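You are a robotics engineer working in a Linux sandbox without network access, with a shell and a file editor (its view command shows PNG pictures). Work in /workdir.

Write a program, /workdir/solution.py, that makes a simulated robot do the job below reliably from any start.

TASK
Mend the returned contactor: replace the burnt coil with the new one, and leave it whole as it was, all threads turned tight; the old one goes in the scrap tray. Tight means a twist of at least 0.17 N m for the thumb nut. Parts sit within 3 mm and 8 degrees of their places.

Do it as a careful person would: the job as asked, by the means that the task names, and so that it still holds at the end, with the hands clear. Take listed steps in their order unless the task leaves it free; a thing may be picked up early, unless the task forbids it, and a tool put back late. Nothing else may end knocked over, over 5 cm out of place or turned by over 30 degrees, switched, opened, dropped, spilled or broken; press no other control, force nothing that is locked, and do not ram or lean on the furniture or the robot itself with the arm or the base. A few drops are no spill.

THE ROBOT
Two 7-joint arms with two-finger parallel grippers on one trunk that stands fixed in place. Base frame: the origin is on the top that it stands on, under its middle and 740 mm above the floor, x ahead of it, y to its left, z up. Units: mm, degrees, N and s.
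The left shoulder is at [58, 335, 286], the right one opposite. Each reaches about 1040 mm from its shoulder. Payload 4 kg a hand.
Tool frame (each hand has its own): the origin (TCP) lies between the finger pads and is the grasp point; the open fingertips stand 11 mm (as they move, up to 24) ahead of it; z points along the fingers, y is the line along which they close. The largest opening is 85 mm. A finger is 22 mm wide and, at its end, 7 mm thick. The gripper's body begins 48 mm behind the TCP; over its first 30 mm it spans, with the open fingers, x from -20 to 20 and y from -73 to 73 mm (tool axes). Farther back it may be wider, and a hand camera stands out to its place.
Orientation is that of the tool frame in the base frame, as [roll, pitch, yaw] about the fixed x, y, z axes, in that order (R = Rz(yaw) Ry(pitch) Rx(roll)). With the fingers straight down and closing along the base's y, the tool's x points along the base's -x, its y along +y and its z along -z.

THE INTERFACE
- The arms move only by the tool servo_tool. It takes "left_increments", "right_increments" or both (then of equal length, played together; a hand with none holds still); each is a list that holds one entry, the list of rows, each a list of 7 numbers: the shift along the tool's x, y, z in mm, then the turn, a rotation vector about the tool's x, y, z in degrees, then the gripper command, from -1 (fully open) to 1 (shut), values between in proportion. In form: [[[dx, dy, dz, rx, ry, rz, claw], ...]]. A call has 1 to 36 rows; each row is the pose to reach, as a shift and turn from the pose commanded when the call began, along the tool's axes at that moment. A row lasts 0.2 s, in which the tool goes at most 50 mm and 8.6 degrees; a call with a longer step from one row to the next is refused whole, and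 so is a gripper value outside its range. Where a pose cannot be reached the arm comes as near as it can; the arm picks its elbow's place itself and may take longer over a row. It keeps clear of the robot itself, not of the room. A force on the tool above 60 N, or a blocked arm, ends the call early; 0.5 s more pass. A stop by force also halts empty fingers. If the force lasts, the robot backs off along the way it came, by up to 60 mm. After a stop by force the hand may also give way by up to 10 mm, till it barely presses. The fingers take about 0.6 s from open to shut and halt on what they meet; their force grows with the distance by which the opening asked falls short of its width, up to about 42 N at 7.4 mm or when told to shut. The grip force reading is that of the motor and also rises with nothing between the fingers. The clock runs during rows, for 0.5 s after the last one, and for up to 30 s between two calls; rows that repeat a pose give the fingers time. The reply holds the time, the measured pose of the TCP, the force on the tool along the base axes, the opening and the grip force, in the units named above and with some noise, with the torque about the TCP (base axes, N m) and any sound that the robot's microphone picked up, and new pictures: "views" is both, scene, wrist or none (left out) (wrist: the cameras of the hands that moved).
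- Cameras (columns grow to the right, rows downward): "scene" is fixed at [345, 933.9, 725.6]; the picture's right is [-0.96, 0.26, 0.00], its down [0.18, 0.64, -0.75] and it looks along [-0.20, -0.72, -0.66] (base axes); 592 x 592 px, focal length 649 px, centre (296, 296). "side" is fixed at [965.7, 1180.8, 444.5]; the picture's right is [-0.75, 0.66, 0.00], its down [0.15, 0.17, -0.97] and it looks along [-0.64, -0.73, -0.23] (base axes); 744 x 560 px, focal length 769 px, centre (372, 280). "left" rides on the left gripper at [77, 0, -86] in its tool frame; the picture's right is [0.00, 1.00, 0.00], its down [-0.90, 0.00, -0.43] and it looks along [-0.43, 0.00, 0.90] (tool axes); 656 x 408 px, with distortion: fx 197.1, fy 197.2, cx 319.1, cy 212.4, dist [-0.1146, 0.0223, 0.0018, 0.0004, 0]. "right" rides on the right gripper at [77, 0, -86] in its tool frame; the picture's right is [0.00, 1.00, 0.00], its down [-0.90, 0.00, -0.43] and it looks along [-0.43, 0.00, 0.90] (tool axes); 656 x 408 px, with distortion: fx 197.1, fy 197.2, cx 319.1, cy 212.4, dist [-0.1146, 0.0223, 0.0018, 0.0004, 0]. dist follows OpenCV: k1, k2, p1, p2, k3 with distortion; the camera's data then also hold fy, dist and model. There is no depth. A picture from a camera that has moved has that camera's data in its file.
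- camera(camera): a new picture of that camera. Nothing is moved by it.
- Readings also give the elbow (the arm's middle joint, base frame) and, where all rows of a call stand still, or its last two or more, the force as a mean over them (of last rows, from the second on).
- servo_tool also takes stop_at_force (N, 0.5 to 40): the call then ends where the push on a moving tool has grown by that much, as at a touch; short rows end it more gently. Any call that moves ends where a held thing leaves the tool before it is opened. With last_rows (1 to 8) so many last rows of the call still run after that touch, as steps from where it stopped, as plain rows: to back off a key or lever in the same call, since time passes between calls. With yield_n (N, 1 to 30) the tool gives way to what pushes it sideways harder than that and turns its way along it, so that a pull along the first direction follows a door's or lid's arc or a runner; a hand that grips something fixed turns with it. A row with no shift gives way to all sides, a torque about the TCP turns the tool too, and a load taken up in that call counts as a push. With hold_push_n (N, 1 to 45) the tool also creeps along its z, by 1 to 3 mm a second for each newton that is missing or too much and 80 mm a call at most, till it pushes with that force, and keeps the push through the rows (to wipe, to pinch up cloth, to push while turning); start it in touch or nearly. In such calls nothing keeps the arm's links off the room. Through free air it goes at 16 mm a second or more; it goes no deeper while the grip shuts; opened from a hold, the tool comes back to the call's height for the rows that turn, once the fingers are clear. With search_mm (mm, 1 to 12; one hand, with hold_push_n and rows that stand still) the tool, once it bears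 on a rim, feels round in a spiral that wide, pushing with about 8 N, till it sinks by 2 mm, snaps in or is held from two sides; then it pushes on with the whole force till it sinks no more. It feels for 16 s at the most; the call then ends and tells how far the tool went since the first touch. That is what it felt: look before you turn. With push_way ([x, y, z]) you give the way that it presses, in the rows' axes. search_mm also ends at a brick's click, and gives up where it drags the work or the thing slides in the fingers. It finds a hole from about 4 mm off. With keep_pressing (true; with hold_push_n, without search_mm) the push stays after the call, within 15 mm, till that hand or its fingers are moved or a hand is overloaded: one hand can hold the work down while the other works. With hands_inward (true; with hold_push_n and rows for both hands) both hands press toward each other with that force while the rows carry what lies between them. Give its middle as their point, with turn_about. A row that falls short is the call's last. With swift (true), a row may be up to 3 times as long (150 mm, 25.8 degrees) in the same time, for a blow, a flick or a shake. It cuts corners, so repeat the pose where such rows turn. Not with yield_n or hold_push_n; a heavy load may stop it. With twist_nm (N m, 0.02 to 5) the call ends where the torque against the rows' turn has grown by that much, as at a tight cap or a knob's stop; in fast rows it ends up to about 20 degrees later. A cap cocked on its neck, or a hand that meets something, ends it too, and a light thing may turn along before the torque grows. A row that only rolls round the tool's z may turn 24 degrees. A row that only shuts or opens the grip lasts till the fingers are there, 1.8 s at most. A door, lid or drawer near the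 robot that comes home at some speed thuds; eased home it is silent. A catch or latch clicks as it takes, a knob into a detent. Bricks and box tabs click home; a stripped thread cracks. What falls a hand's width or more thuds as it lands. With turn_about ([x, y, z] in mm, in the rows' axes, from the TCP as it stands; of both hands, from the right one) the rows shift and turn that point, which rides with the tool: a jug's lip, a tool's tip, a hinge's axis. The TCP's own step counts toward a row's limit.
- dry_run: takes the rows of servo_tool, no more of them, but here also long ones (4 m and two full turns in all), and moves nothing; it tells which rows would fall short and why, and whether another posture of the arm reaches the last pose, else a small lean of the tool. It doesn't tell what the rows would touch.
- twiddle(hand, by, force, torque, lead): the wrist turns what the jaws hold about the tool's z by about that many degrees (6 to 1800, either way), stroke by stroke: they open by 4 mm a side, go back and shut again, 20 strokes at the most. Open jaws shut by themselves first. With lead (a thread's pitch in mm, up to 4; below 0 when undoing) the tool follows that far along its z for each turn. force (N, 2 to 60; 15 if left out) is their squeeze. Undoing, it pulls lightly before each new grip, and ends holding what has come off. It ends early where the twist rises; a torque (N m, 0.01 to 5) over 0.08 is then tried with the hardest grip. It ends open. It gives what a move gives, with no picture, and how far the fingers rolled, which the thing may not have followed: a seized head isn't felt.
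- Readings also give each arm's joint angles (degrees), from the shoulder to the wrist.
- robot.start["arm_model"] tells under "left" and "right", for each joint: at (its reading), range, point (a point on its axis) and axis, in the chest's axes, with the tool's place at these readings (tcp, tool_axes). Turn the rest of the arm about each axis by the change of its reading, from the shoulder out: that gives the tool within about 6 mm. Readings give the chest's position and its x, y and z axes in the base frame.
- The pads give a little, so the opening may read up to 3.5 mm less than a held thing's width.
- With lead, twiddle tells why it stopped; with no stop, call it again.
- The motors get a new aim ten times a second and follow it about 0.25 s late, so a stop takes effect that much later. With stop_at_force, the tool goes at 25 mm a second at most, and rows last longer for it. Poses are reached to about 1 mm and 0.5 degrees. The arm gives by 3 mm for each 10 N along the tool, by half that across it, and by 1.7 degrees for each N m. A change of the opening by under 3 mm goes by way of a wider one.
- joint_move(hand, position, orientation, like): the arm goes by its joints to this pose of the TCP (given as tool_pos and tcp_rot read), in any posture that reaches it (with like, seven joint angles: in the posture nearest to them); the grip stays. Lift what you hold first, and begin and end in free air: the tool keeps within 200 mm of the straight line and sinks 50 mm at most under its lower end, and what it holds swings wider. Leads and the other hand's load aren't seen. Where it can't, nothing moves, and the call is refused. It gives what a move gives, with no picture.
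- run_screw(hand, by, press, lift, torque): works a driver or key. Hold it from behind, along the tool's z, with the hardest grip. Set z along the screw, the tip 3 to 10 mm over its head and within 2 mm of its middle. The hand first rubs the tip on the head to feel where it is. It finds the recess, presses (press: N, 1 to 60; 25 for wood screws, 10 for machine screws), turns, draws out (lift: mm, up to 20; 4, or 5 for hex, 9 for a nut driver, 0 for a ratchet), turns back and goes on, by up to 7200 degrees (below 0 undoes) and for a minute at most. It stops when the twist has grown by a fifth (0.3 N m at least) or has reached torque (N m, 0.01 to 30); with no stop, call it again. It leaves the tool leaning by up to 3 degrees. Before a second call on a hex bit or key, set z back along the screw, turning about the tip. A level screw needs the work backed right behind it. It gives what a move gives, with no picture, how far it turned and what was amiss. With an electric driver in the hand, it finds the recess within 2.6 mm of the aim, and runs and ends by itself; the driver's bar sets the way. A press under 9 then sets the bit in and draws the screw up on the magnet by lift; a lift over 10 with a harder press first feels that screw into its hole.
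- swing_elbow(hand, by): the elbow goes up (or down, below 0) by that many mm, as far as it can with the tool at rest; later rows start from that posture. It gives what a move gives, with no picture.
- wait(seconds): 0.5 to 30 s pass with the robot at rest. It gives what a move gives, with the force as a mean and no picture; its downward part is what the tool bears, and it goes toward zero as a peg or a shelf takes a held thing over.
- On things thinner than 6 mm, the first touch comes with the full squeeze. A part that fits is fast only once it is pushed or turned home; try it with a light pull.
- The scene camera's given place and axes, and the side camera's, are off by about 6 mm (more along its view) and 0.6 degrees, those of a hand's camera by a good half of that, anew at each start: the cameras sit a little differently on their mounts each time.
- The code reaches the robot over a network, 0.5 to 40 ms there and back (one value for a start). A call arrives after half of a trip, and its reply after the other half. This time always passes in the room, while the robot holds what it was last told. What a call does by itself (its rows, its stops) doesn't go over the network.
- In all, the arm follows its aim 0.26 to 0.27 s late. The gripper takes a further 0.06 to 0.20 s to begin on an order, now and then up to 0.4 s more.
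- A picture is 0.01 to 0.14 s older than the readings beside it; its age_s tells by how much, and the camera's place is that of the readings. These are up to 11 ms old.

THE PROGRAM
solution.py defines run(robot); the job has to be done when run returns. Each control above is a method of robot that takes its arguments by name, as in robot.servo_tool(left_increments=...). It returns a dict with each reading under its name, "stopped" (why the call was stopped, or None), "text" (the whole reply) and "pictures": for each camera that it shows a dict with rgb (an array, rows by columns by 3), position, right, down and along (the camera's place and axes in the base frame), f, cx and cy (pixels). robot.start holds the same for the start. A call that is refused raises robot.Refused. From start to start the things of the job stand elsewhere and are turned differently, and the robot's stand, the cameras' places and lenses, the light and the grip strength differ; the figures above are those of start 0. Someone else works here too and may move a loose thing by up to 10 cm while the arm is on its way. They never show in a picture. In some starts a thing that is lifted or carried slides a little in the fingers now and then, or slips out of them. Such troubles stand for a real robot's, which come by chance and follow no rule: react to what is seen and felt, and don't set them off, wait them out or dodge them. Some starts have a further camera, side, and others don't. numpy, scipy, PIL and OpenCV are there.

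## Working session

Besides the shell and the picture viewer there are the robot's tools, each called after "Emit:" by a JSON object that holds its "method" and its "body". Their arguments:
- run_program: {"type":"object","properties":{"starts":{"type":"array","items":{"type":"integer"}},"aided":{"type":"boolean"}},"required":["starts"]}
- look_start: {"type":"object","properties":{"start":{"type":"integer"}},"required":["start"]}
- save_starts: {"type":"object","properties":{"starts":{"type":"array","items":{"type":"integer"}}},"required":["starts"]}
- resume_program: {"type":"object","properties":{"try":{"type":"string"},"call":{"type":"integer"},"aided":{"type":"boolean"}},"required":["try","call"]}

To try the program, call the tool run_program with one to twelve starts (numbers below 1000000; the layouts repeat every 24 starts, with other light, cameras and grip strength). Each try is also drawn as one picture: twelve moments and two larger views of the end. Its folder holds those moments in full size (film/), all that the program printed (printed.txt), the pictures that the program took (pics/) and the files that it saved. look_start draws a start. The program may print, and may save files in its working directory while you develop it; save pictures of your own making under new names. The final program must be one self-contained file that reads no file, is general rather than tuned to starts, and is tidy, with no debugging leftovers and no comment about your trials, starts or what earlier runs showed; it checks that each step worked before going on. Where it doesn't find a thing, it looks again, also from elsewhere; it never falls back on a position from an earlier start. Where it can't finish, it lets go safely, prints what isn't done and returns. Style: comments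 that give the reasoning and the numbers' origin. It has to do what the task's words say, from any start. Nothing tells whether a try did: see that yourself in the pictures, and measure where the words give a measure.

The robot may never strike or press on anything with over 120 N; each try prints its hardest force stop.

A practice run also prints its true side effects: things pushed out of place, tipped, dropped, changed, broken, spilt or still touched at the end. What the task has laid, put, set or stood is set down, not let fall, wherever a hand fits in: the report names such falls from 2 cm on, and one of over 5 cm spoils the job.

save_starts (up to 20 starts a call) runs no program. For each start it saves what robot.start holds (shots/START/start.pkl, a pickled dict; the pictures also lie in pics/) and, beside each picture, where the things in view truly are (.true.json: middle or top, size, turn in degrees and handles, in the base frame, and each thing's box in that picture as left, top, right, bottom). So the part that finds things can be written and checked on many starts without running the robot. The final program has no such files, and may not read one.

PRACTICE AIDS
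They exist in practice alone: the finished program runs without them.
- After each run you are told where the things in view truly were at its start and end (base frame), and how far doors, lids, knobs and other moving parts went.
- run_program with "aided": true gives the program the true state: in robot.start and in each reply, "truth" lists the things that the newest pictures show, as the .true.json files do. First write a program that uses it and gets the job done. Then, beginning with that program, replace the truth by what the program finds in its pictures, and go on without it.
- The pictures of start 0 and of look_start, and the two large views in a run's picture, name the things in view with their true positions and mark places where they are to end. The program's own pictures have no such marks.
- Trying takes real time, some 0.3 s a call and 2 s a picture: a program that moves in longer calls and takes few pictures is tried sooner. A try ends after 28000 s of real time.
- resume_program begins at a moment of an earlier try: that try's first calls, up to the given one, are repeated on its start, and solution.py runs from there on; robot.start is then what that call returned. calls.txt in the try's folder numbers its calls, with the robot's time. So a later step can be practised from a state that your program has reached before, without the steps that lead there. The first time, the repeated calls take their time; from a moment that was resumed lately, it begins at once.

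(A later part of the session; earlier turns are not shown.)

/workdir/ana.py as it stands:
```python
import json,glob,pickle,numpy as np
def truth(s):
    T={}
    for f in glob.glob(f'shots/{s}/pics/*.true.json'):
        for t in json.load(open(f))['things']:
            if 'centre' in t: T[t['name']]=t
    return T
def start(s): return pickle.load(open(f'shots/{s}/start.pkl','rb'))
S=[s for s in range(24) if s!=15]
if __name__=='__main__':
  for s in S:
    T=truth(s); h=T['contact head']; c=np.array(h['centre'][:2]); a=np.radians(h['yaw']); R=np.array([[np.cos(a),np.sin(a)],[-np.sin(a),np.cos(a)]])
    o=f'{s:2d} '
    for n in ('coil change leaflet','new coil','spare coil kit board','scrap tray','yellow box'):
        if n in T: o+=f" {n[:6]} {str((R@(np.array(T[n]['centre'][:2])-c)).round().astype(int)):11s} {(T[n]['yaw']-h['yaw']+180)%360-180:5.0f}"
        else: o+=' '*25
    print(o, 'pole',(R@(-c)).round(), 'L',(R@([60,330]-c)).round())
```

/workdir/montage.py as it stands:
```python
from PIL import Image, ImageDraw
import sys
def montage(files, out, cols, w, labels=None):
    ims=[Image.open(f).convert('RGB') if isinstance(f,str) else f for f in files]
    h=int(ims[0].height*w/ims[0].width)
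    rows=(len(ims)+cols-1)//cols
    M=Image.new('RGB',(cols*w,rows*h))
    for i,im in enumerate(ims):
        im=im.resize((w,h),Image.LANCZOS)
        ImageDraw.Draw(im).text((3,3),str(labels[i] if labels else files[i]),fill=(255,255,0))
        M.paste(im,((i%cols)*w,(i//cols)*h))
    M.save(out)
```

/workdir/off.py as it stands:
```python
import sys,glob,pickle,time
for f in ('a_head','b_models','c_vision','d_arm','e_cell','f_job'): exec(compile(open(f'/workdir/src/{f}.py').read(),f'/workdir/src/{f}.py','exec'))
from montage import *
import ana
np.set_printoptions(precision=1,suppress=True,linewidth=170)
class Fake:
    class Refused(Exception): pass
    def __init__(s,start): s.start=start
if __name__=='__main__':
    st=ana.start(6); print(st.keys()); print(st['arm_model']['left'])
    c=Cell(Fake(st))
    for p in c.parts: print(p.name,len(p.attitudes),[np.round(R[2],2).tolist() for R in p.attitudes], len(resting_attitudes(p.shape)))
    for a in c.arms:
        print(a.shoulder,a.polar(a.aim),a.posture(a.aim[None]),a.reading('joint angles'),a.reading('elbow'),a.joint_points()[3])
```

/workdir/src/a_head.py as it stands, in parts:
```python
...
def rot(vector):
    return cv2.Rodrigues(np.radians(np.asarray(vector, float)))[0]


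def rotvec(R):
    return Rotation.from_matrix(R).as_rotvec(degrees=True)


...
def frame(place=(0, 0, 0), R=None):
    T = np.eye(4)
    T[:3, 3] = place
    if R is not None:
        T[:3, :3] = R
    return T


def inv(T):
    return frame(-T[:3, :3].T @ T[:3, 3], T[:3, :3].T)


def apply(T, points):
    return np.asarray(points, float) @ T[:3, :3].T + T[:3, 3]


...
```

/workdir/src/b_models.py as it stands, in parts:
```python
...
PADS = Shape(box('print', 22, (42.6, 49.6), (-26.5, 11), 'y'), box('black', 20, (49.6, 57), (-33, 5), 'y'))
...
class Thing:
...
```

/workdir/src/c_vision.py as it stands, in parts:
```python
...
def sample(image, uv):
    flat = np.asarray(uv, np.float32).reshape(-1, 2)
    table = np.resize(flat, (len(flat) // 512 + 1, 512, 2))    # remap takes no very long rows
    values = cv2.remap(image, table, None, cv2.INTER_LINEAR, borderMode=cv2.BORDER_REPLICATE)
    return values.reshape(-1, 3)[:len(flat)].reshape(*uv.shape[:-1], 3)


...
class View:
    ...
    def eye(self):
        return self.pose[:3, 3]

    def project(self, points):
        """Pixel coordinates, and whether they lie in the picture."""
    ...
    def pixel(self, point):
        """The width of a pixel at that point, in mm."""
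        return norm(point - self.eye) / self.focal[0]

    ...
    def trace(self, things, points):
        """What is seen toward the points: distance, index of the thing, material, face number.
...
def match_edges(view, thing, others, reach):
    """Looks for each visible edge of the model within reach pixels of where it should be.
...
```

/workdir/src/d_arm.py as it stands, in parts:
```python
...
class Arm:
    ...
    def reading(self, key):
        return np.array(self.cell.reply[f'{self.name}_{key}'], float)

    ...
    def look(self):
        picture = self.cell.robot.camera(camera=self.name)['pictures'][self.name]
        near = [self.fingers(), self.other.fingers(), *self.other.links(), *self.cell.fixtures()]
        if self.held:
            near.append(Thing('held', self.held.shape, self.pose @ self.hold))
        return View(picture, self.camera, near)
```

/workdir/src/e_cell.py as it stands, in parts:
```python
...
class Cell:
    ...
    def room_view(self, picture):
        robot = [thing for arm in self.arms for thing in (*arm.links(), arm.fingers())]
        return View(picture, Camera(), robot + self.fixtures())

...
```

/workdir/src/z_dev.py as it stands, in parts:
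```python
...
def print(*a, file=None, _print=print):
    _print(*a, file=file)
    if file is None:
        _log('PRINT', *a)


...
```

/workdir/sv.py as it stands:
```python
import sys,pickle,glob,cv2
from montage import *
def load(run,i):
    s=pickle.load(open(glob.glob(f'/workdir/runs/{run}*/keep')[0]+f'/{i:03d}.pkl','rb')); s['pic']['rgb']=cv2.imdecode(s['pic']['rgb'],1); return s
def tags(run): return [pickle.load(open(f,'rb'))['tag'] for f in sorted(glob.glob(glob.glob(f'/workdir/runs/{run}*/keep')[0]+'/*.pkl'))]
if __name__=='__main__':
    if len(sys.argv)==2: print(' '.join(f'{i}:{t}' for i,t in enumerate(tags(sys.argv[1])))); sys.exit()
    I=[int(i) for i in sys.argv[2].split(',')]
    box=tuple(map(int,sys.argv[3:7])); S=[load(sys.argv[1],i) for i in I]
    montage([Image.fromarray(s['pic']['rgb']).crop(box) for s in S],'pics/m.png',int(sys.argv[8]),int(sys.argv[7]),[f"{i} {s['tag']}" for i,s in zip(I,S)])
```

Emit:
{"method": "run_program", "body": {"starts": [6,0], "aided": true}}

```text
start 6: the program ran to its end; ended at 88 s after 38 calls; force stops 0; side effects: none; picture: runs/018_start6/film.png
truly, at the start (base frame, mm): new coil middle [525.0, 639.0, 25.0], turned 106.0 degrees; contact head middle [364.0, 378.0, 79.0], turned -135.0 degrees; thumb nut middle [388.0, 402.0, 110.0], turned -135.0 degrees; thumb nut middle [340.0, 354.0, 110.0], turned -135.0 degrees; burnt coil middle [363.0, 379.0, 42.0], turned -135.0 degrees; scrap tray top [104.0, 146.0, 4.0], turned -148.0 degrees; magnet housing middle [364.0, 378.0, 62.0], turned -135.0 degrees; repair jig middle [364.0, 378.0, 9.0], turned -135.0 degrees; spare coil kit board middle [549.0, 608.0, 4.0], turned -168.0 degrees; coil change leaflet middle [612.0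, 288.0, 133.0], turned -136.0 degrees; yellow box middle [138.0, -74.0, 8.0], turned -134.0 degrees; scrap tray middle [104.0, 146.0, 15.0], turned -148.0 degrees
truly, at the end (base frame, mm): new coil middle [525.0, 639.0, 25.0], turned 106.0 degrees; contact head middle [364.0, 378.0, 79.0], turned -135.0 degrees; thumb nut middle [388.0, 402.0, 110.0], turned -135.0 degrees; thumb nut middle [340.0, 354.0, 110.0], turned -135.0 degrees; burnt coil middle [363.0, 379.0, 42.0], turned -135.0 degrees; scrap tray top [104.0, 146.0, 4.0], turned -148.0 degrees; spare coil kit board middle [549.0, 608.0, 4.0], turned -168.0 degrees; yellow box middle [138.0, -74.0, 8.0], turned -134.0 degrees; coil change leaflet middle [612.0, 288.0, 133.0], turned -136.0 degrees; magnet housing middle [364.0, 378.0, 62.0], turned -135.0 degrees; repair jig middle [364.0, 378.0, 9.0], turned -135.0 degrees; scrap tray middle [104.0, 146.0, 15.0], turned -148.0 degrees
The contactor is mended.

start 0: the program ran to its end; ended at 83 s after 39 calls; force stops 0; side effects: none; picture: runs/018_start0/film.png
truly, at the start (base frame, mm): new coil middle [68.0, -102.0, 22.0], turned 25.0 degrees; contact head middle [110.0, 175.0, 79.0], turned 90.0 degrees; thumb nut middle [110.0, 141.0, 110.0], turned 90.0 degrees; thumb nut middle [110.0, 209.0, 110.0], turned 90.0 degrees; burnt coil middle [112.0, 175.0, 42.0], turned 90.0 degrees; scrap tray top [191.0, 510.0, 4.0], turned 127.0 degrees; magnet housing middle [110.0, 175.0, 62.0], turned 90.0 degrees; spare coil kit board middle [145.0, -133.0, 4.0], turned 85.0 degrees; repair jig middle [110.0, 175.0, 9.0], turned 90.0 degrees; scrap tray middle [191.0, 510.0, 15.0], turned 127.0 degrees
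truly, at the end (base frame, mm): new coil middle [68.0, -102.0, 22.0], turned 25.0 degrees; contact head middle [110.0, 175.0, 79.0], turned 90.0 degrees; thumb nut middle [110.0, 141.0, 110.0], turned 90.0 degrees; thumb nut middle [110.0, 209.0, 110.0], turned 90.0 degrees; burnt coil middle [112.0, 175.0, 42.0], turned 90.0 degrees; scrap tray top [191.0, 510.0, 4.0], turned 127.0 degrees; magnet housing middle [110.0, 175.0, 62.0], turned 90.0 degrees; repair jig middle [110.0, 175.0, 9.0], turned 90.0 degrees; coil change leaflet middle [-119.0, 270.0, 133.0], turned 89.0 degrees; yellow box middle [-50.0, 655.0, 8.0], turned 91.0 degrees; scrap tray middle [191.0, 510.0, 15.0], turned 127.0 degrees; spare coil kit board middle [145.0, -133.0, 4.0], turned 85.0 degrees
Stopped: the contactor is nowhere to be seen. Not done: find the contactor; find the new coil.
```

```bash
cd /workdir; cut -c1-230 runs/018_start6/log.txt; grep -v '#' runs/018_start0/log.txt | cut -c1-200
```

```text
   0.0     1c > survey()
   2.7     1c   #1 servo l n=9 [ 2.3 -1.5 -5.1  0.  -0.  36.9]  -> [369.9 532.4 369.9] [-179.9    0.1  143. ] F [-1.  -0.3  0.4] T 0.01 w 85.4 0.0 q [  25   87   86 -106]   
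   2.7     1c   #2 picture 4 left
   7.2     1c   #3 servo l n=19 [  0.   0.   0.  -0.  -0. 110.]  -> [370.1 532.6 369.3] [-180.     0.2   33.1] F [ 0.2 -0.2 -0.2] T -0.01 w 85.4 0.0 q [15 87 86  3]   
   7.2     1c   #4 picture 5 left
  11.6     1c   #5 servo l n=19 [  0.   0.   0.   0.   0. 110.]  -> [369.8 532.5 370. ] [-179.8    0.2  -77. ] F [-0.3  0.5 -0.7] T 0.02 w 85.4 0.0 q [  5  87  86 111]   
  11.6     1c   #6 picture 6 left
  13.9     1c   #7 servo r n=8 [ 78.7 -97.  -16.8   0.1  -0.   19. ]  -> [293.2 -42.3 370.2] [179.8   0.  160.8] F [ 0.7  0.1 -0.1] T 0.02 w 85.2 0.0 q [  7  87  86 111]   
  13.9     1c   #8 picture 7 right
  18.3     1c   #9 servo r n=19 [ -0.   0.   0.   0.   0. 110.]  -> [293.1 -43.  370.2] [-179.8    0.1   50.7] F [-0.1 -0.2 -0.2] T -0.02 w 85.2 0.1 q [18 87 86  3]   
  18.3     1c   #10 picture 8 right
  22.8     1c   #11 servo r n=19 [  0.   0.   0.   0.  -0. 110.]  -> [293.4 -42.5 369.4] [180.    0.1 -59.2] F [-0.1 -0.6 -0.3] T -0.01 w 85.2 0.1 q [  24   87   86 -106]   
  22.8     1c   #12 picture 9 right
  22.8     2c   = candidates(contactor, views[0, 3, 4, 5, 6, 7, 8, 9], [], [250. 100.   0.], 700) -> 4.63@[369.2 389.2]/-140 0.16@[338.7 775.5]/-140 -1.22@[499.9 239.2]/40 -1.43@[127.9 121.8]/-140 -1.53@[504.3 228. ]/-140  [1.2c]
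  22.8     3c   > find_surroundings()
  22.8     3c     . agree leaflet e=0.09 c=-0.15 q=0.02 at [507.9 764.    0. ] yaw 135.2 tilt 62.0
  22.8     3c     . agree leaflet e=0.10 c=-0.15 q=0.03 at [360.4 958.6  -0. ] yaw -121.3 tilt 62.0
  22.8     4c     . agree leaflet e=0.48 c=0.13 q=0.55 at [545.8 356.6   0. ] yaw -136.6 tilt 62.0
  22.8     4c     . agree leaflet e=0.48 c=0.13 q=0.54 at [545.9 356.9   0. ] yaw -136.6 tilt 62.0
  22.8     4c     . agree leaflet e=0.16 c=-0.09 q=0.12 at [249.5 163.2   0. ] yaw -150.1 tilt 62.0
  22.8     5c     = candidates(scrap tray, views[0, 3, 4, 5, 6, 7, 8, 9], list8, [364.4 378.9  62. ], 620) -> 16.83@[109.7 147.2]/40 0.65@[ 270.2 1020.8]/120 -0.98@[ 428.  1011.6]/120 -1.64@[368.  383.9]/40 -3.41@[549.4 615.5]/100
  22.8     5c     . agree scrap tray e=0.50 c=0.76 q=0.88 at [107.4 148.4  -0. ] yaw 32.2 tilt 0.0
  22.8     5c     . agree scrap tray e=0.28 c=0.51 q=0.54 at [117.6 153.5   0. ] yaw 125.7 tilt 0.0
  22.8     5c     = candidates(board, views[0, 3, 4, 5, 6, 7, 8, 9], list9, [364.4 378.9  62. ], 620) -> 10.45@[547.3 608.1]/100 -2.25@[-173.8  281.3]/40 -2.67@[ 235.2 1027.7]/40 -2.70@[ 258.4 1002.4]/40  [0.2c]
  22.8     5c     . agree board e=0.42 c=0.46 q=0.65 at [551.5 604.1  -0. ] yaw 102.4 tilt 0.0
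  22.8     5c     . agree board e=0.58 c=0.49 q=0.83 at [548.2 608.6  -0. ] yaw -167.5 tilt 0.0
  22.8     7c     = candidates(new coil, views[0, 3, 4, 5, 6, 7, 8, 9], list10, [364.4 378.9  62. ], 620) -> 7.56@[521.9 644.3]/100 0.32@[197.  158.9]/20 -1.24@[152.  186.5]/114 -1.37@[94.8 86. ]/46 -2.74@[ 45.6 144.8]/-100  [2.1c
  22.8     7c       leaflet: c=[594.6 305.  130.5] yaw -136.6 tilt 62.0 | err [-17.4  17.   -2.5] dyaw -0.6 true tilt 0
  22.8     7c       scrap tray: c=[107.4 148.4  15. ] yaw 32.2 tilt 0.0 | err [ 3.4  2.4 -0. ] dyaw -179.8 true tilt 0
  22.8     7c       board: c=[548.2 608.6   4. ] yaw -167.5 tilt 0.0 | err [-0.8  0.6 -0. ] dyaw 0.5 true tilt 0
  22.8     7c       new coil: c=[523.4 644.5  15.6] yaw 100.0 tilt 0.0 | err [-1.6  5.5 -8.4] dyaw -6.0 true tilt 0
  22.8     7c   < find_surroundings -> None  [4.5c]
  22.8     7c   > look_at([364.4 378.9  62. ], 270, 3, [left])
  32.4     8c     #13 servo l n=12 [148.1  40.2  38.   -0.    0.   13.1]  -> [364.2 379.  331.9] [179.9   0.  -90.1] F [-1.2  0.  -0.4] T 0.02 w 85.4 0.0 q [ -6 102  78 100]   
  32.4     8c     #14 picture 10 left
  37.4     8c     #15 servo l n=22 [ -21.9 -136.3    0.     0.     0.  -147.9]  -> [501.  401.  332.9] [180.    0.1  57.9] F [ 0.4 -0.3  0.3] T 0.0 w 85.4 0.1 q [ 10  79  82 -46]   
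  38.4     8c     #16 servo l n=2 [ 1.3  1.5  0.   0.  -0.  -2.1]  -> [503.  400.9 332.7] [-180.     0.1   59.8] F [-0.1 -0.3  0. ] T -0.02 w 85.4 0.0 q [ 10  79  83 -47]   
  38.4     8c     #17 picture 11 left
  41.5     8c     #18 servo l n=12 [-132.5 -162.9    0.    -0.     0.   -60. ]  -> [295.5 368.2 332.5] [179.8  -0.1 120. ] F [ 0.5 -0.6 -1. ] T 0.03 w 85.4 0.2 q [  10  111   79 -114]   
  41.5     8c     #19 picture 12 left
  41.5     8c   < look_at -> views[10, 11, 12]  [0.2c]
  41.5     8c   > find_surroundings()
  41.5     8c     . agree leaflet e=0.09 c=-0.14 q=0.02 at [508.3 763.1   0. ] yaw 135.1 tilt 62.0
  41.5     8c     . agree leaflet e=0.09 c=-0.15 q=0.02 at [360.4 957.9  -0. ] yaw -121.3 tilt 62.0
  41.5     9c     . agree leaflet e=0.15 c=-0.11 q=0.09 at [413.9 769.8  -0. ] yaw -135.7 tilt 62.0
  41.5     9c     . agree leaflet e=0.51 c=0.12 q=0.57 at [545.3 355.8   0. ] yaw -136.5 tilt 62.0
  41.5     9c     . agree leaflet e=0.51 c=0.12 q=0.57 at [545.3 355.7   0. ] yaw -136.5 tilt 62.0
  41.5    10c     = candidates(scrap tray, views[0, 3, 4, 5, 6, 7, 8, 9, 10, 11, 12], list10, [364.4 378.9  62. ], 620) -> 21.84@[109.7 147.2]/40 0.65@[ 270.2 1020.8]/120 -0.98@[ 428.  1011.6]/120 -5.06@[549.4 615.5]/100 -7.23@[33
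  41.5    10c     . agree scrap tray e=0.51 c=0.78 q=0.90 at [106.1 147.6   0. ] yaw 32.1 tilt 0.0
  41.5    10c     . agree scrap tray e=0.29 c=0.51 q=0.54 at [118.3 153.2   0. ] yaw 126.3 tilt 0.0
  41.5    11c     = candidates(board, views[0, 3, 4, 5, 6, 7, 8, 9, 10, 11, 12], list10, [364.4 378.9  62. ], 620) -> 15.47@[547.3 608.1]/100 -2.55@[-167.5  275. ]/140 -2.67@[ 235.2 1027.7]/40 -2.70@[ 258.4 1002.4]/40  [0.3c]
  41.5    11c     . agree board e=0.45 c=0.66 q=0.78 at [551.5 603.7  -0. ] yaw 102.5 tilt 0.0
  41.5    11c     . agree board e=0.61 c=0.73 q=0.97 at [548.3 608.4  -0. ] yaw -167.4 tilt 0.0
  41.5    14c     = candidates(new coil, views[0, 3, 4, 5, 6, 7, 8, 9, 10, 11, 12], list10, [364.4 378.9  62. ], 620) -> 11.98@[524.2 644.3]/100 0.76@[194.6 161.3]/20 -1.98@[167.4 227. ]/-46 -2.04@[119.4  67. ]/-40 -3.24@[ 48.6 14
  41.5    14c       leaflet: c=[594.2 304.2 130.5] yaw -136.5 tilt 62.0 | err [-17.8  16.2  -2.5] dyaw -0.5 true tilt 0
  41.5    14c       scrap tray: c=[106.1 147.6  15. ] yaw 32.1 tilt 0.0 | err [2.1 1.6 0. ] dyaw -179.9 true tilt 0
  41.5    14c       board: c=[548.3 608.4   4. ] yaw -167.4 tilt 0.0 | err [-0.7  0.4 -0. ] dyaw 0.6 true tilt 0
  41.5    14c       new coil: c=[525.7 644.5  15.6] yaw 100.0 tilt 0.0 | err [ 0.7  5.5 -8.4] dyaw -6.0 true tilt 0
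  41.5    14c   < find_surroundings -> None  [6.4c]
  41.5    14c   > look_at([364.4 378.9  92. ], 75, 4, [left])
  51.5    14c     #20 servo l n=15 [-49.9 130.8 165.    0.    0.  -30. ]  -> [432.7 391.4 166.3] [180.   0. 150.] F [ 0.1 -0.2  0. ] T -0.04 w 85.4 0.0 q [  11  112   49 -135]   
  51.5    14c     #21 picture 13 left
  53.8    14c     #22 servo l n=8 [108.6 -88.3   0.    0.    0.   30. ]  -> [295.1 367.5 168.2] [-180.     0.   119.9] F [ 0.4 -0.4  0.6] T -0.02 w 85.4 0.1 q [   7  134   43 -110]   
  53.8    14c     #23 picture 14 left
  58.6    14c     #24 servo l n=21 [-15.6  40.9   0.   -0.    0.  150. ]  -> [338.8 374.5 166.7] [179.9   0.2 -30.1] F [-0.1  0.3  0.7] T 0.01 w 85.4 0.0 q [ -6 127  44  38]   
  62.0    14c     #25 servo l n=14 [ 20.4 -16.6   0.   -0.   -0.   90. ]  -> [363.2 378.5 167.2] [-179.8    0.1 -120. ] F [0.2 0.1 0.3] T -0.02 w 85.4 0.1 q [-21 123  45 122]   
  62.0    14c     #26 picture 15 left
  64.3    14c     #27 servo l n=8 [ -88.3 -108.6    0.    -0.     0.    -0. ]  -> [502.6 400.1 168.5] [-179.8    0.1 -120. ] F [0.1 0.  0.2] T 0.03 w 85.4 0.1 q [-20  98  55 118]   
  64.3    14c     #28 picture 16 left
  64.3    14c   < look_at -> views[13, 14, 15, 16]  [0.3c]
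  64.3    15c   > track_contactor(views[13, 14, 15, 16])
  64.3    15c     . agree contactor e=0.66 c=0.43 q=0.87 at [363.1 378.3  -0. ] yaw -135.0 tilt 0.0
  64.3    15c   < track_contactor -> None housing: c=[363.1 378.2  62. ] yaw -135.1 tilt 0.0 | err [-0.9  0.2 -0. ] dyaw -0.1 true tilt 0 [0.6c]
  64.3    15c   > track_contactor(views[13, 14, 15, 16])
  64.3    16c     . agree contactor e=0.69 c=0.43 q=0.90 at [363.3 378.1  -0. ] yaw -134.9 tilt 0.0
  64.3    16c   < track_contactor -> None housing: c=[363.3 378.1  62. ] yaw -134.9 tilt 0.0 | err [-0.7  0.1 -0. ] dyaw 0.1 true tilt 0 [0.6c]
  64.3    16c < survey -> None housing: c=[363.3 378.1  62. ] yaw -134.9 tilt 0.0 | err [-0.7  0.1 -0. ] dyaw 0.1 true tilt 0 [15.8c]
  64.3    16c > find(new coil)
  64.3    16c   > examine(new coil, [525.7 644.5  15.6], list10)
  64.3    16c     > look_at([525.7 644.5  15.6], 75, 3)
  70.3    16c       #29 servo l n=17 [-285.3   71.1   76.4   -0.     0.    -0. ]  -> [583.7 683.3  91.4] [-179.8    0.  -120. ] F [-0.1 -0.1 -0.3] T 0.0 w 85.4 0.1 q [-18  59  67 145]   
  70.3    16c       #30 picture 17 left
  74.9    16c       #31 servo l n=20 [  74.7   36.4    0.     0.     0.  -142.5]  -> [515.1 637.1  90.9] [180.   -0.2  22.6] F [-0.8 -0.2  0.5] T -0.01 w 85.4 0.0 q [17 82 55 23]   
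  78.5    16c       #32 servo l n=15 [-55.7  11.4  -0.    0.   -0.  -97.5]  -> [467.5 604.9  91.2] [179.8   0.1 120. ] F [-0.4 -0.4 -0.1] T 0.03 w 85.4 0.0 q [ 43  96  54 -56]   
  78.5    16c       #33 picture 18 left
  80.2    17c       #34 swing l n=0  {'by': 300} -> [467.7 605.1  91.4] [179.8   0.1 119.9] F [0.2 0.6 0.2] T -0.03 w 85.4 0.1 q [ 18  95  48 -72]  SHORT 
  82.4    17c       #35 servo l n=8 [ 10.3 139.8   1.3   0.2   0.1  -0.1]  -> [583.5 683.4  90.4] [-179.8   -0.1  120. ] F [ 0.4 -0.1 -0.2] T 0.02 w 85.4 0.0 q [ 19  59  68 -76]   
  82.4    17c       #36 picture 19 left
  82.4    17c     < look_at -> views[17, 18, 19]  [0.2c]
  82.4    17c     > recognise(new coil, views[17, 18, 19], [525.7 644.5  15.6], 35, list10)
  82.4    17c       . agree new coil e=0.63 c=0.63 q=0.94 at [523.1 641.    7.1] yaw 106.1 tilt 4.0
  82.4    17c       . agree new coil e=0.61 c=0.58 q=0.90 at [522.6 638.9  38.1] yaw -74.0 tilt 176.2
  82.4    17c       . agree new coil e=0.59 c=0.53 q=0.86 at [522.6 640.8   6.9] yaw -73.9 tilt 3.8
  82.4    17c       . agree new coil e=0.60 c=0.52 q=0.86 at [522.7 638.9  38.2] yaw 106.2 tilt 176.2
  82.4    17c       . agree new coil e=0.42 c=0.40 q=0.62 at [522.8 636.2  33.7] yaw -163.8 tilt 168.7
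  82.4    17c       . agree new coil e=0.41 c=0.37 q=0.60 at [524.5 642.3   3.4] yaw 16.8 tilt 11.6
  82.4    17c       . agree new coil e=0.60 c=0.52 q=0.86 at [522.7 638.9  38.2] yaw 106.2 tilt 176.2
  82.4    18c       . agree new coil e=0.61 c=0.58 q=0.90 at [522.6 638.9  38.1] yaw -74.0 tilt 176.2
  82.4    18c       . agree new coil e=0.57 c=0.53 q=0.83 at [522.5 640.9   6.9] yaw -73.8 tilt 3.9
  82.4    18c       . agree new coil e=0.62 c=0.63 q=0.93 at [522.8 639.    8. ] yaw 106.1 tilt 0.0
  82.4    18c     < recognise -> [[522.8 639.    8. ] yaw 106.1 tilt 0.0, 0.94]  [1.1c]
  82.4    18c   < examine -> True new coil: c=[524.3 639.4  23.5] yaw 106.1 tilt 0.0 | err [-0.7  0.4 -0.5] dyaw 0.1 true tilt 0 [1.4c]
  82.4    18c < find -> None new coil: c=[524.3 639.4  23.5] yaw 106.1 tilt 0.0 | err [-0.7  0.4 -0.5] dyaw 0.1 true tilt 0 [1.4c]
  82.4    18c PRINT The contactor is mended.
  82.4    18c > let_go()
  82.4    18c   > withdraw()
  85.6    18c     #37 wait r n=0  {'seconds': 1.5} -> [293.4 -42.5 369.4] [180.    0.1 -59.1] F [ 0.  -0.1  0.3] T 0.0 w 85.2 0.2 q [  24   87   86 -106]   
  85.6    18c   < withdraw -> None  [0.0c]
  87.8    18c   #38 servo l n=8 [   0.3   -0.5 -149.8    0.     0.     0. ]  -> [583.6 684.8 240.1] [-179.8   -0.1  120. ] F [-0.6 -0.1 -0.4] T 0.03 w 85.4 0.1 q [ 21  43  89 -79]   
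  87.8    18c < let_go -> None  [0.0c]
  87.8    18c END
   0.0     1c > survey()
  24.8     2c   = candidates(contactor, views[0, 3, 4, 5, 6, 7, 8, 9], [], [250. 100.   0.], 700) -> -0.26@[-67.1 397.9]/-80 -0.31@[ 811.8 -375.2]/120 -0.59@[811.8  46.8]/-100 -0.81@[ 811.8 -118.2]/-6
  50.1     4c   = candidates(contactor, views[0, 3, 4, 5, 6, 7, 8, 9, 10, 11, 12, 13, 14, 15], [], [250. 100.   0.], 700) -> -0.47@[ 834.3 -410.7]/120 -1.12@[811.8 113.7]/160 -1.56@[ 689.8 -383.3]/-40
  78.6     7c   = candidates(contactor, views[0, 3, 4, 5, 6, 7, 8, 9, 10, 11, 12, 13, 14, 15, 16, 17, 18, 19, 20, 21], [], [250. 100.   0.], 700) -> -0.48@[894.3 -28.2]/160 -0.83@[811.8 106.2]/180 -1.
  78.6     7c ! survey Stuck the contactor is nowhere to be seen
  78.6     7c PRINT Stopped: the contactor is nowhere to be seen. Not done: find the contactor; find the new coil.
  78.6     7c > let_go()
  78.6     7c   > withdraw()
  82.9     7c   < withdraw -> None  [0.0c]
  82.9     7c < let_go -> None  [0.0c]
  82.9     7c END
```

```bash
cd /workdir; cat >> off.py <<'EOF'
def kload(run,i):
    s=pickle.load(open(glob.glob(f'/workdir/runs/{run}/keep')[0]+f'/{i:03d}.pkl','rb')); s['pic']['rgb']=cv2.imdecode(s['pic']['rgb'],1); return s
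def kcount(run): return len(glob.glob(f'/workdir/runs/{run}/keep/*.pkl'))
def kcell(run,i,cell=None):
    """A cell in the state in which picture i was taken, and that view."""
    s=kload(run,i)
    if cell is None:
        st=kload(run,0)['reply']; cell=Cell(Fake({**st,'pictures':{}}))
    cell.reply.update(s['reply'])
    if 'poses' in s:
        for t,(n,p) in zip((cell.jig,cell.housing,cell.tray,cell.board,cell.leaflet,*cell.parts),s['poses']): t.pose=p
        for p,f in zip(cell.parts,s['fitted']): p.fitted=f
        for a in cell.arms:
            a.camera.mount,a.camera.stiffness=s['mounts'][a.name]; a.held=None; a.aim=a.pose; a.opening=float(a.reading('grip_width'))
            if a.name in s['held']: a.held,a.hold=cell.parts[s['held'][a.name][0]],s['held'][a.name][1]
    if s['cam'] in('left','right'):
        a=cell.arms[s['cam']=='right']
        cell.robot.camera=lambda camera: {'pictures':{camera:s['pic']}}
        v=a.look(); v.tool=a.pose
    else: v=cell.room_view(s['pic'])
    v.rgb=s['pic']['rgb']; v.truth=s['truth']; v.tag=s['tag']; v.idx=i
    return cell,v
def kviews(run,I):
    cell=None; V=[]
    for i in I:
        cell,v=kcell(run,i,cell); V.append(v)
    return cell,V
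def overlay(v,things,others=(),size=500,centre=None,half=None):
    c=things[0].centre if centre is None else centre
    uv=v.project(c)[0]; h=half or things[0].shape.radius/v.pixel(c)*1.15; k=size/(2*h)
    M=np.array([[k,0,size/2-k*uv[0]],[0,k,size/2-k*uv[1]]])
    im=cv2.warpAffine(v.rgb,M,(size,size),flags=cv2.INTER_CUBIC); im=(255*(im/255.)**.75).astype('u1')
    for th in things:
        p,a,f,px,cl=match_edges(v,th,[t for t in (*things,*others) if t is not th],2)
        for q,r,c_ in zip(v.project(p)[0],f/px,cl):
            q=M[:,:2]@q+M[:,2]; cv2.circle(im,(int(q[0]*16),int(q[1]*16)),24,(0,255,0) if abs(r)<.8 and c_>.4 else (255,0,255),-1,cv2.LINE_AA,4)
    return Image.fromarray(im)
def show(run,I,cols=3,w=520,crop=None):
    ims=[]
    for i in I:
        im=Image.fromarray(kload(run,i)['pic']['rgb'])
        if crop: im=im.crop(crop)
        elif im.size!=(656,408):
            c=Image.new('RGB',(656,408)); im.thumbnail((656,408)); c.paste(im); im=c
        ims.append(im)
    montage(ims,'/workdir/pics/m.png',cols,w,[f"{i} {kload(run,i)['tag']}" for i in I])
def diff(a,b):
    D=inv(b)@a; return np.r_[D[:3,3],rotvec(D[:3,:3])]
EOF
python3 -c "
from off import *
show('018_start0',[0,3,4,5,6,7,8,9,14])"
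```

```text
(no output)
```

View /workdir/pics/m.png

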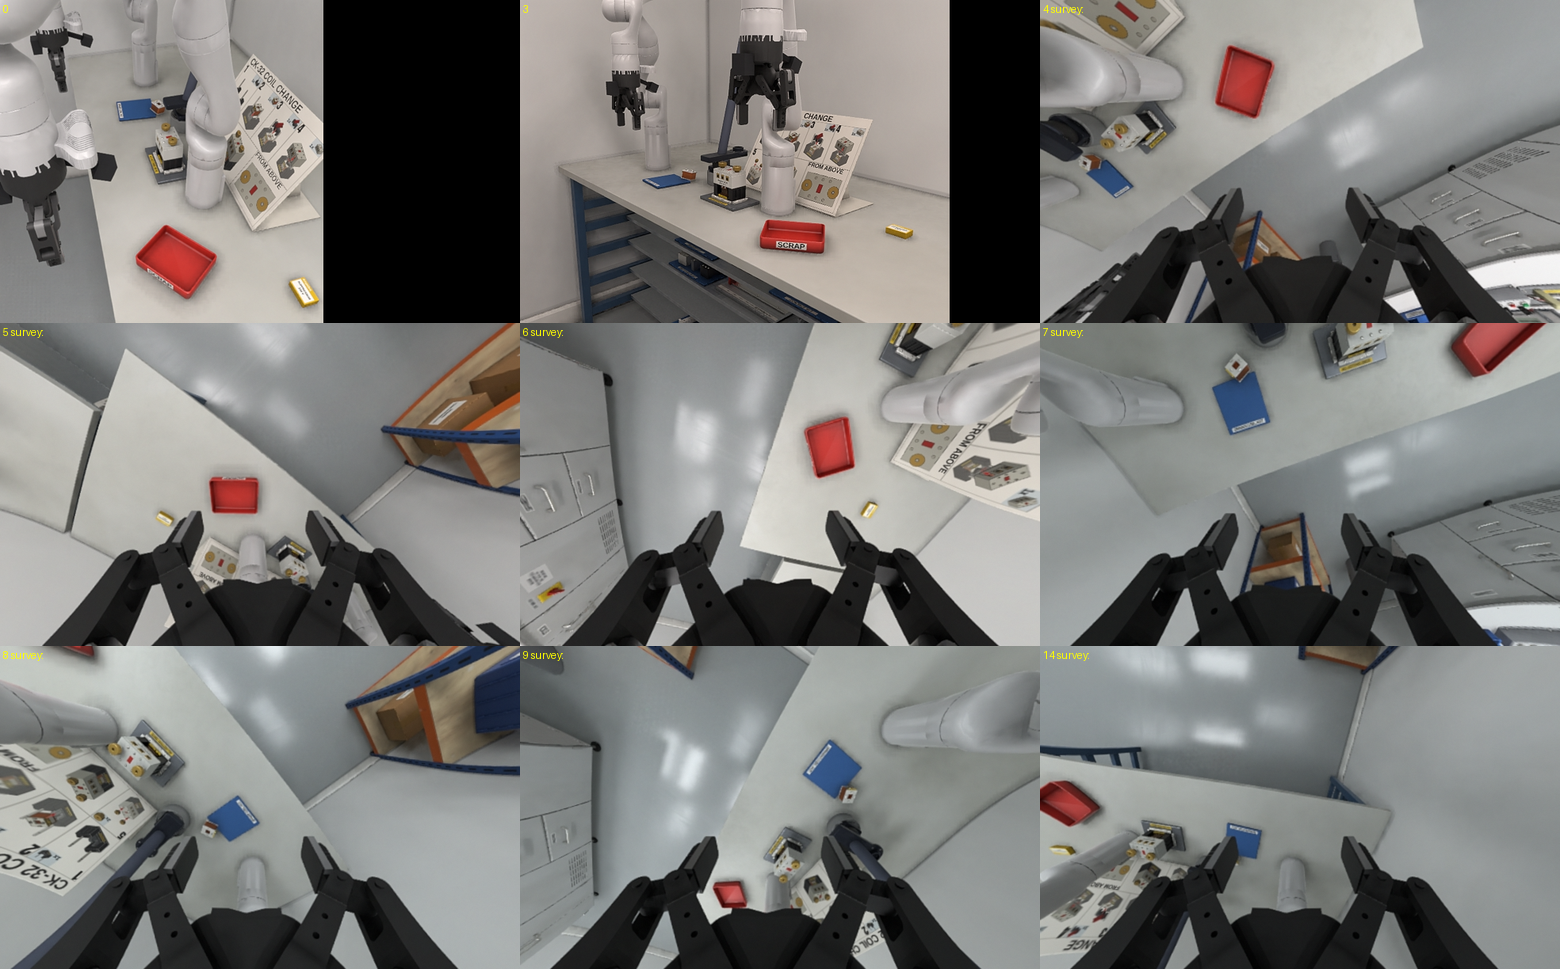

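```bash
cd /workdir; cat > t5.py <<'EOF'
from off import *
for run,I in (('018_start0',range(0,22)),('018_start6',range(0,20))):
  I=[i for i in I if i not in (1,2)]
  c,V=kviews(run,I)
  h=[t for t in V[0].truth if t['name']=='contact head'][0]; T=frame((*h['centre'][:2],0),rot(h['yaw']*Z))
  P=apply(T,[(x,y,0) for x in range(-200,201,20) for y in (-150,-130,-110,-90)])
  for v in V:
    uv,ins=v.project(P); ins&=v.trace([],P)[1]<0
    px=v.rgb[::6,::6].reshape(-1,3).astype(float); l=px.min(1)
    print(v.idx,np.median(px[l>=np.median(l)],0), np.median(sample(v.rgb.astype('f4'),uv[ins]),0) if ins.sum()>8 else None)
  for a in c.arms: print(a.name,diff(a.camera.mount,np.eye(4)))
EOF
python3 t5.py; python3 -c "
from off import *
c,V=kviews('018_start0',[4,6,7,9])
ims=[]
for v in V:
    v.near=[]
    ims.append(overlay(v,[Thing('p',PADS,v.tool)],centre=apply(v.tool,(0,46 if v.idx in (4,7) else -46,-10)),half=45,size=400))
montage(ims,'pics/m.png',4,400,[4,6,7,9])"
```

```text
0 [191. 186. 179.] [191.7 187.7 178.8]
3 [180. 170. 163.] [167.2 159.2 149.1]
4 [160. 161. 160.] [157.3 156.6 150.4]
5 [181. 180. 174.] [180.3 178.8 172.9]
6 [188. 187. 182.] [188.1 186.2 180. ]
7 [148. 153. 153.] [163.  167.9 163.2]
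8 [167. 172. 171.] [179.3 184.1 179.3]
9 [150. 155. 155.] [177.7 182.5 177.6]
10 [173. 172. 167.] [175.7 175.  168.3]
11 [173. 174. 172.] [190.  189.  181.6]
12 [156. 157. 155.] [182.5 181.8 174.7]
13 [144. 149. 147.] None
14 [149. 154. 154.] [161.7 166.6 161.9]
15 [143. 148. 148.] None
16 [181. 180. 173.] [172.8 172.  165.6]
17 [183. 182. 178.] [182.2 180.1 174.9]
18 [191. 189. 184.] [194.9 193.2 187.2]
19 [162. 167. 166.] [175.  180.1 174.8]
20 [142. 146. 145.] [169.7 174.3 169.8]
21 [153. 160. 160.] [175.7 180.8 176.4]
left [-0.5  2.6 -1.9  0.  -0.2 -0.1]
right [ 3.1  2.7 -2.7  0.2  0.1 -0. ]
0 [176. 181. 181.] [168.9 172.2 169.2]
3 [172. 168. 161.] [173.8 169.  161.1]
4 [176. 176. 174.] [173.8 172.9 166.8]
5 [173. 173. 168.] [171.6 170.7 164.9]
6 [168. 168. 166.] [177.  176.6 170.2]
7 [210. 198. 189.] [198.6 187.  176. ]
8 [198. 186. 178.] [187.  176.2 166. ]
9 [195. 184. 176.] [190.1 179.4 170.1]
10 [162. 162. 157.] [161.3 161.  155.2]
11 [175. 174. 169.] [176.6 176.1 170. ]
12 [184. 184. 178.] [185.  184.1 177.8]
13 [182. 181. 175.] [183.4 182.6 176. ]
14 [165. 165. 159.] [163.2 162.6 156.5]
15 [171. 170. 164.] [169.8 169.2 163. ]
16 [169. 167. 161.] [172.5 171.5 165.1]
17 [175. 175. 169.] None
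18 [182. 182. 179.] [176.7 176.  169.6]
19 [173. 173. 168.] [173.5 172.2 167. ]
left [ 0.3 -1.5  3.4 -0.3 -0.4 -0. ]
right [-3.1 -2.1 -4.2  0.1  0.   0.3]
```

View /workdir/pics/m.png

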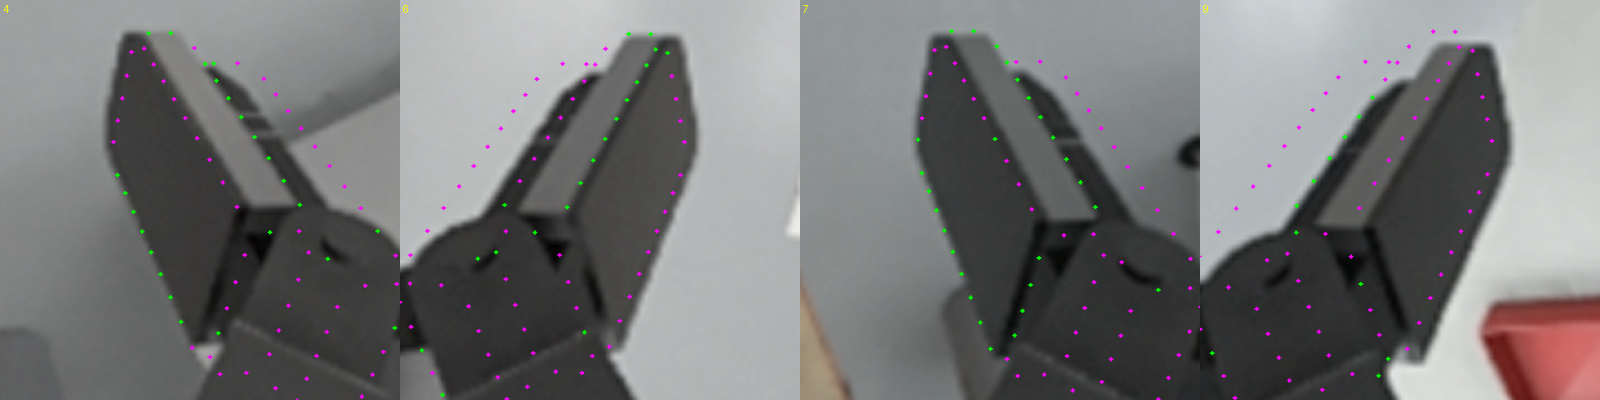

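```bash
cd /workdir; python3 sv.py 014_start78 | cut -c1-900; python3 sv.py 017_start54 | cut -c1-600; cat t2.py | head -60
```

```text
0:whole 1:whole 2:nutheld 3:nutheld 4:headheld 5:headheld 6:armheld 7:burntheld 8:new 9:new 10:new 11:newheld 12:newheld 13:newin 14:hover 15:hover 16:armheld 17:armheld 18:armin 19:armin 20:hover 21:hover 22:headheld 23:headheld 24:headin 25:headin 26:headin 27:headin 28:hover 29:hover 30:nutheld 31:nutheld 32:nuton 33:nuton 34:nuton 35:nuton 36:nuton 37:nuton 38:done 39:hover 40:hover 41:nutheld 42:nutheld 43:nuton 44:nuton 45:nuton 46:nuton 47:nuton 48:done
0:whole 1:whole 2:new 3:show new 4:show new 5:show new 6:show new 7:show new 8:show new 9:show new 10:show new 11:show arm 12:show arm 13:show arm 14:show arm 15:show arm 16:show arm 17:show arm 18:show arm 19:show burnt 20:show burnt 21:show burnt 22:show burnt 23:show burnt 24:show burnt 25:show burnt 26:show burnt 27:empty 28:empty 29:empty 30:empty 31:empty 32:empty 33:empty 34:empty 35:empty 36:empty 37:empty 38:empty
from vt import *
from collections import defaultdict
import os
runs=sys.argv[1:] or ['014_start78','014_start102','014_start126','014_start150','014_start174','017_start54','017_start6','016_start6','015_start222']
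keys={}; blocks=[]; COL=defaultdict(list)
def dimrows(th,pts,across):
    P=apply(inv(th.pose),pts); A=across@th.pose[:3,:3]; out=[{} for _ in P]; done=np.zeros(len(P),bool); nm=th.name.replace('burnt','new')
    for m,rd,mid,half in th.shape.solids:
        d=P-mid; g=np.abs(d)-half
        if rd: r=norm(d[:,:2]); on=(np.abs(r-half[0])<1e-3)&(g[:,2]<1e-3)
        else: on=((np.abs(g)<1e-3).sum(1)>=2)&(g<1e-3).all(1)
        for i in np.flatnonzero(on&~done):
            if rd: out[i][(nm,'d',round(2*half[0],1))]=(A[i,:2]@d[i,:2])/r[i]/2
            for k in ((2,) if rd else range(3)):
                if abs(g[i,k])<1e-3: out[i][(nm,'xyz'[k],round(P[i,k] if k==2 else abs(P[i,k]),1)+0.)]=A[i,k]*(1 if k==2 else np.sign(P[i,k]))
        done|=on
    return out
for ri,run in enumerate(runs):
    T=tags(run); cam=Camera(); S=[load(run,i) for i,t in enumerate(T) if not t.startswith(('show','drop'))]
    V=[mkview(s,cam) for s in S]; Ws=[from_truth(s['truth']) for s in S]
    W=Ws[0]; main=[t for t in W if norm(t.pose[:2,3]-[364,378])<50 and t.name in('repair jig','magnet housing','contact head','thumb nut')]
    fit(main,V[:2],[t for t in W if t not in main],LEVEL,calibrate=True); print(run,diff(cam.mount,np.eye(4)),[diff(t.pose,t.true)[[0,1,5]] for t in main if 'nut' not in t.name])
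    for s,v,W in zip(S,V,Ws):
        if s['tag']=='nuton': continue
        for t in W:
            if t.tilt>1 or v.pixel(t.centre)>1.5 or not v.project(t.centre)[1]: continue
            rest=[o for o in W if o is not t]; held=norm(t.centre-v.tool[:3,3])<35 and s['w']<58
            sp=np.array((.4,.4,.5,.6,.6,1) if held else (.6,.6,.3 if t.pose[2,3]>9 else .01,.01,.01,.5))
            fit([t],[v],rest,sp*2,(3,2))
            p,a,f,px,cl=match_edges(v,t,rest,2)
            if len(p)<30 or agreement(t,[v],rest)[0]<.4: continue
            D=dimrows(t,p,a); ax=v.pose[:3,:3]
            w=cl/(1+(f/px/.6)**2)/px**2
            Jp=np.c_[a,np.radians(np.cross(p-t.centre,a))]; Jc=-np.c_[a@ax,np.radians(np.cross(p-v.eye,a))@ax]
            d0=np.r_[t.centre-apply(t.true,t.shape.centre),rotvec(t.pose[:3,:3]@t.true[:3,:3].T)]
            blocks.append((ri,D,Jp,Jc,f,w,sp,d0))
            for d in D:
                for k in d: keys.setdefault(k,len(keys))
            pts,_=v.grid(t.centre,t.shape.radius/18,20); uv,ins=v.project(pts); _,o,m,_=v.trace([t,*rest],pts); c=colour_of(sample(v.tone,uv))
            for mm in np.unique(m[o==0]): COL[(MATERIALS[mm],t.name)].append(c[(o==0)&ins&(m==mm)][::3])
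            COL[('bench','')].append(c[(o==-1)&ins][::10])
n=len(keys); N=n+6*len(runs); H=np.diag(np.r_[np.full(n,1/1.0**2),np.tile(1/np.square(MOUNT),len(runs))]); b=np.zeros(N); cnt=np.zeros(n)
for ri,D,Jp,Jc,f,w,sp,d0 in blocks:
    J=np.zeros((len(f),N)); J[:,n+6*ri:n+6*ri+6]=Jc
    for i,d in enumerate(D):
        for k,x in d.items(): J[i,keys[k]]=x; cnt[keys[k]]+=w[i]*x*x
    w=w*.3; Hp=(Jp.T*w)@Jp+np.diag(1/sp**2); X_=(J.T*w)@Jp; G=X_@np.linalg.inv(Hp)
    H+=(J.T*w)@J-G@X_.T; b+=(J.T*w)@f-G@((Jp.T*w)@f-d0/sp**2)
x=np.linalg.solve(H,b); last=None
for k in sorted(keys):
    if k[0]!=last: print('\n'+k[0],end=': '); last=k[0]
    if cnt[keys[k]]>15: print(f'{k[1]}{k[2]:g}>{k[2]+x[keys[k]]:.1f}',end=' ')
print('\n',x[n:].reshape(-1,6))
for k in sorted(COL):
    c=np.vstack(COL[k])
    if len(c)>20: q=np.percentile(c,[16,50,84],axis=0); print(k,len(c),q[1],((q[2]-q[0])/2).round(3).tolist())
```

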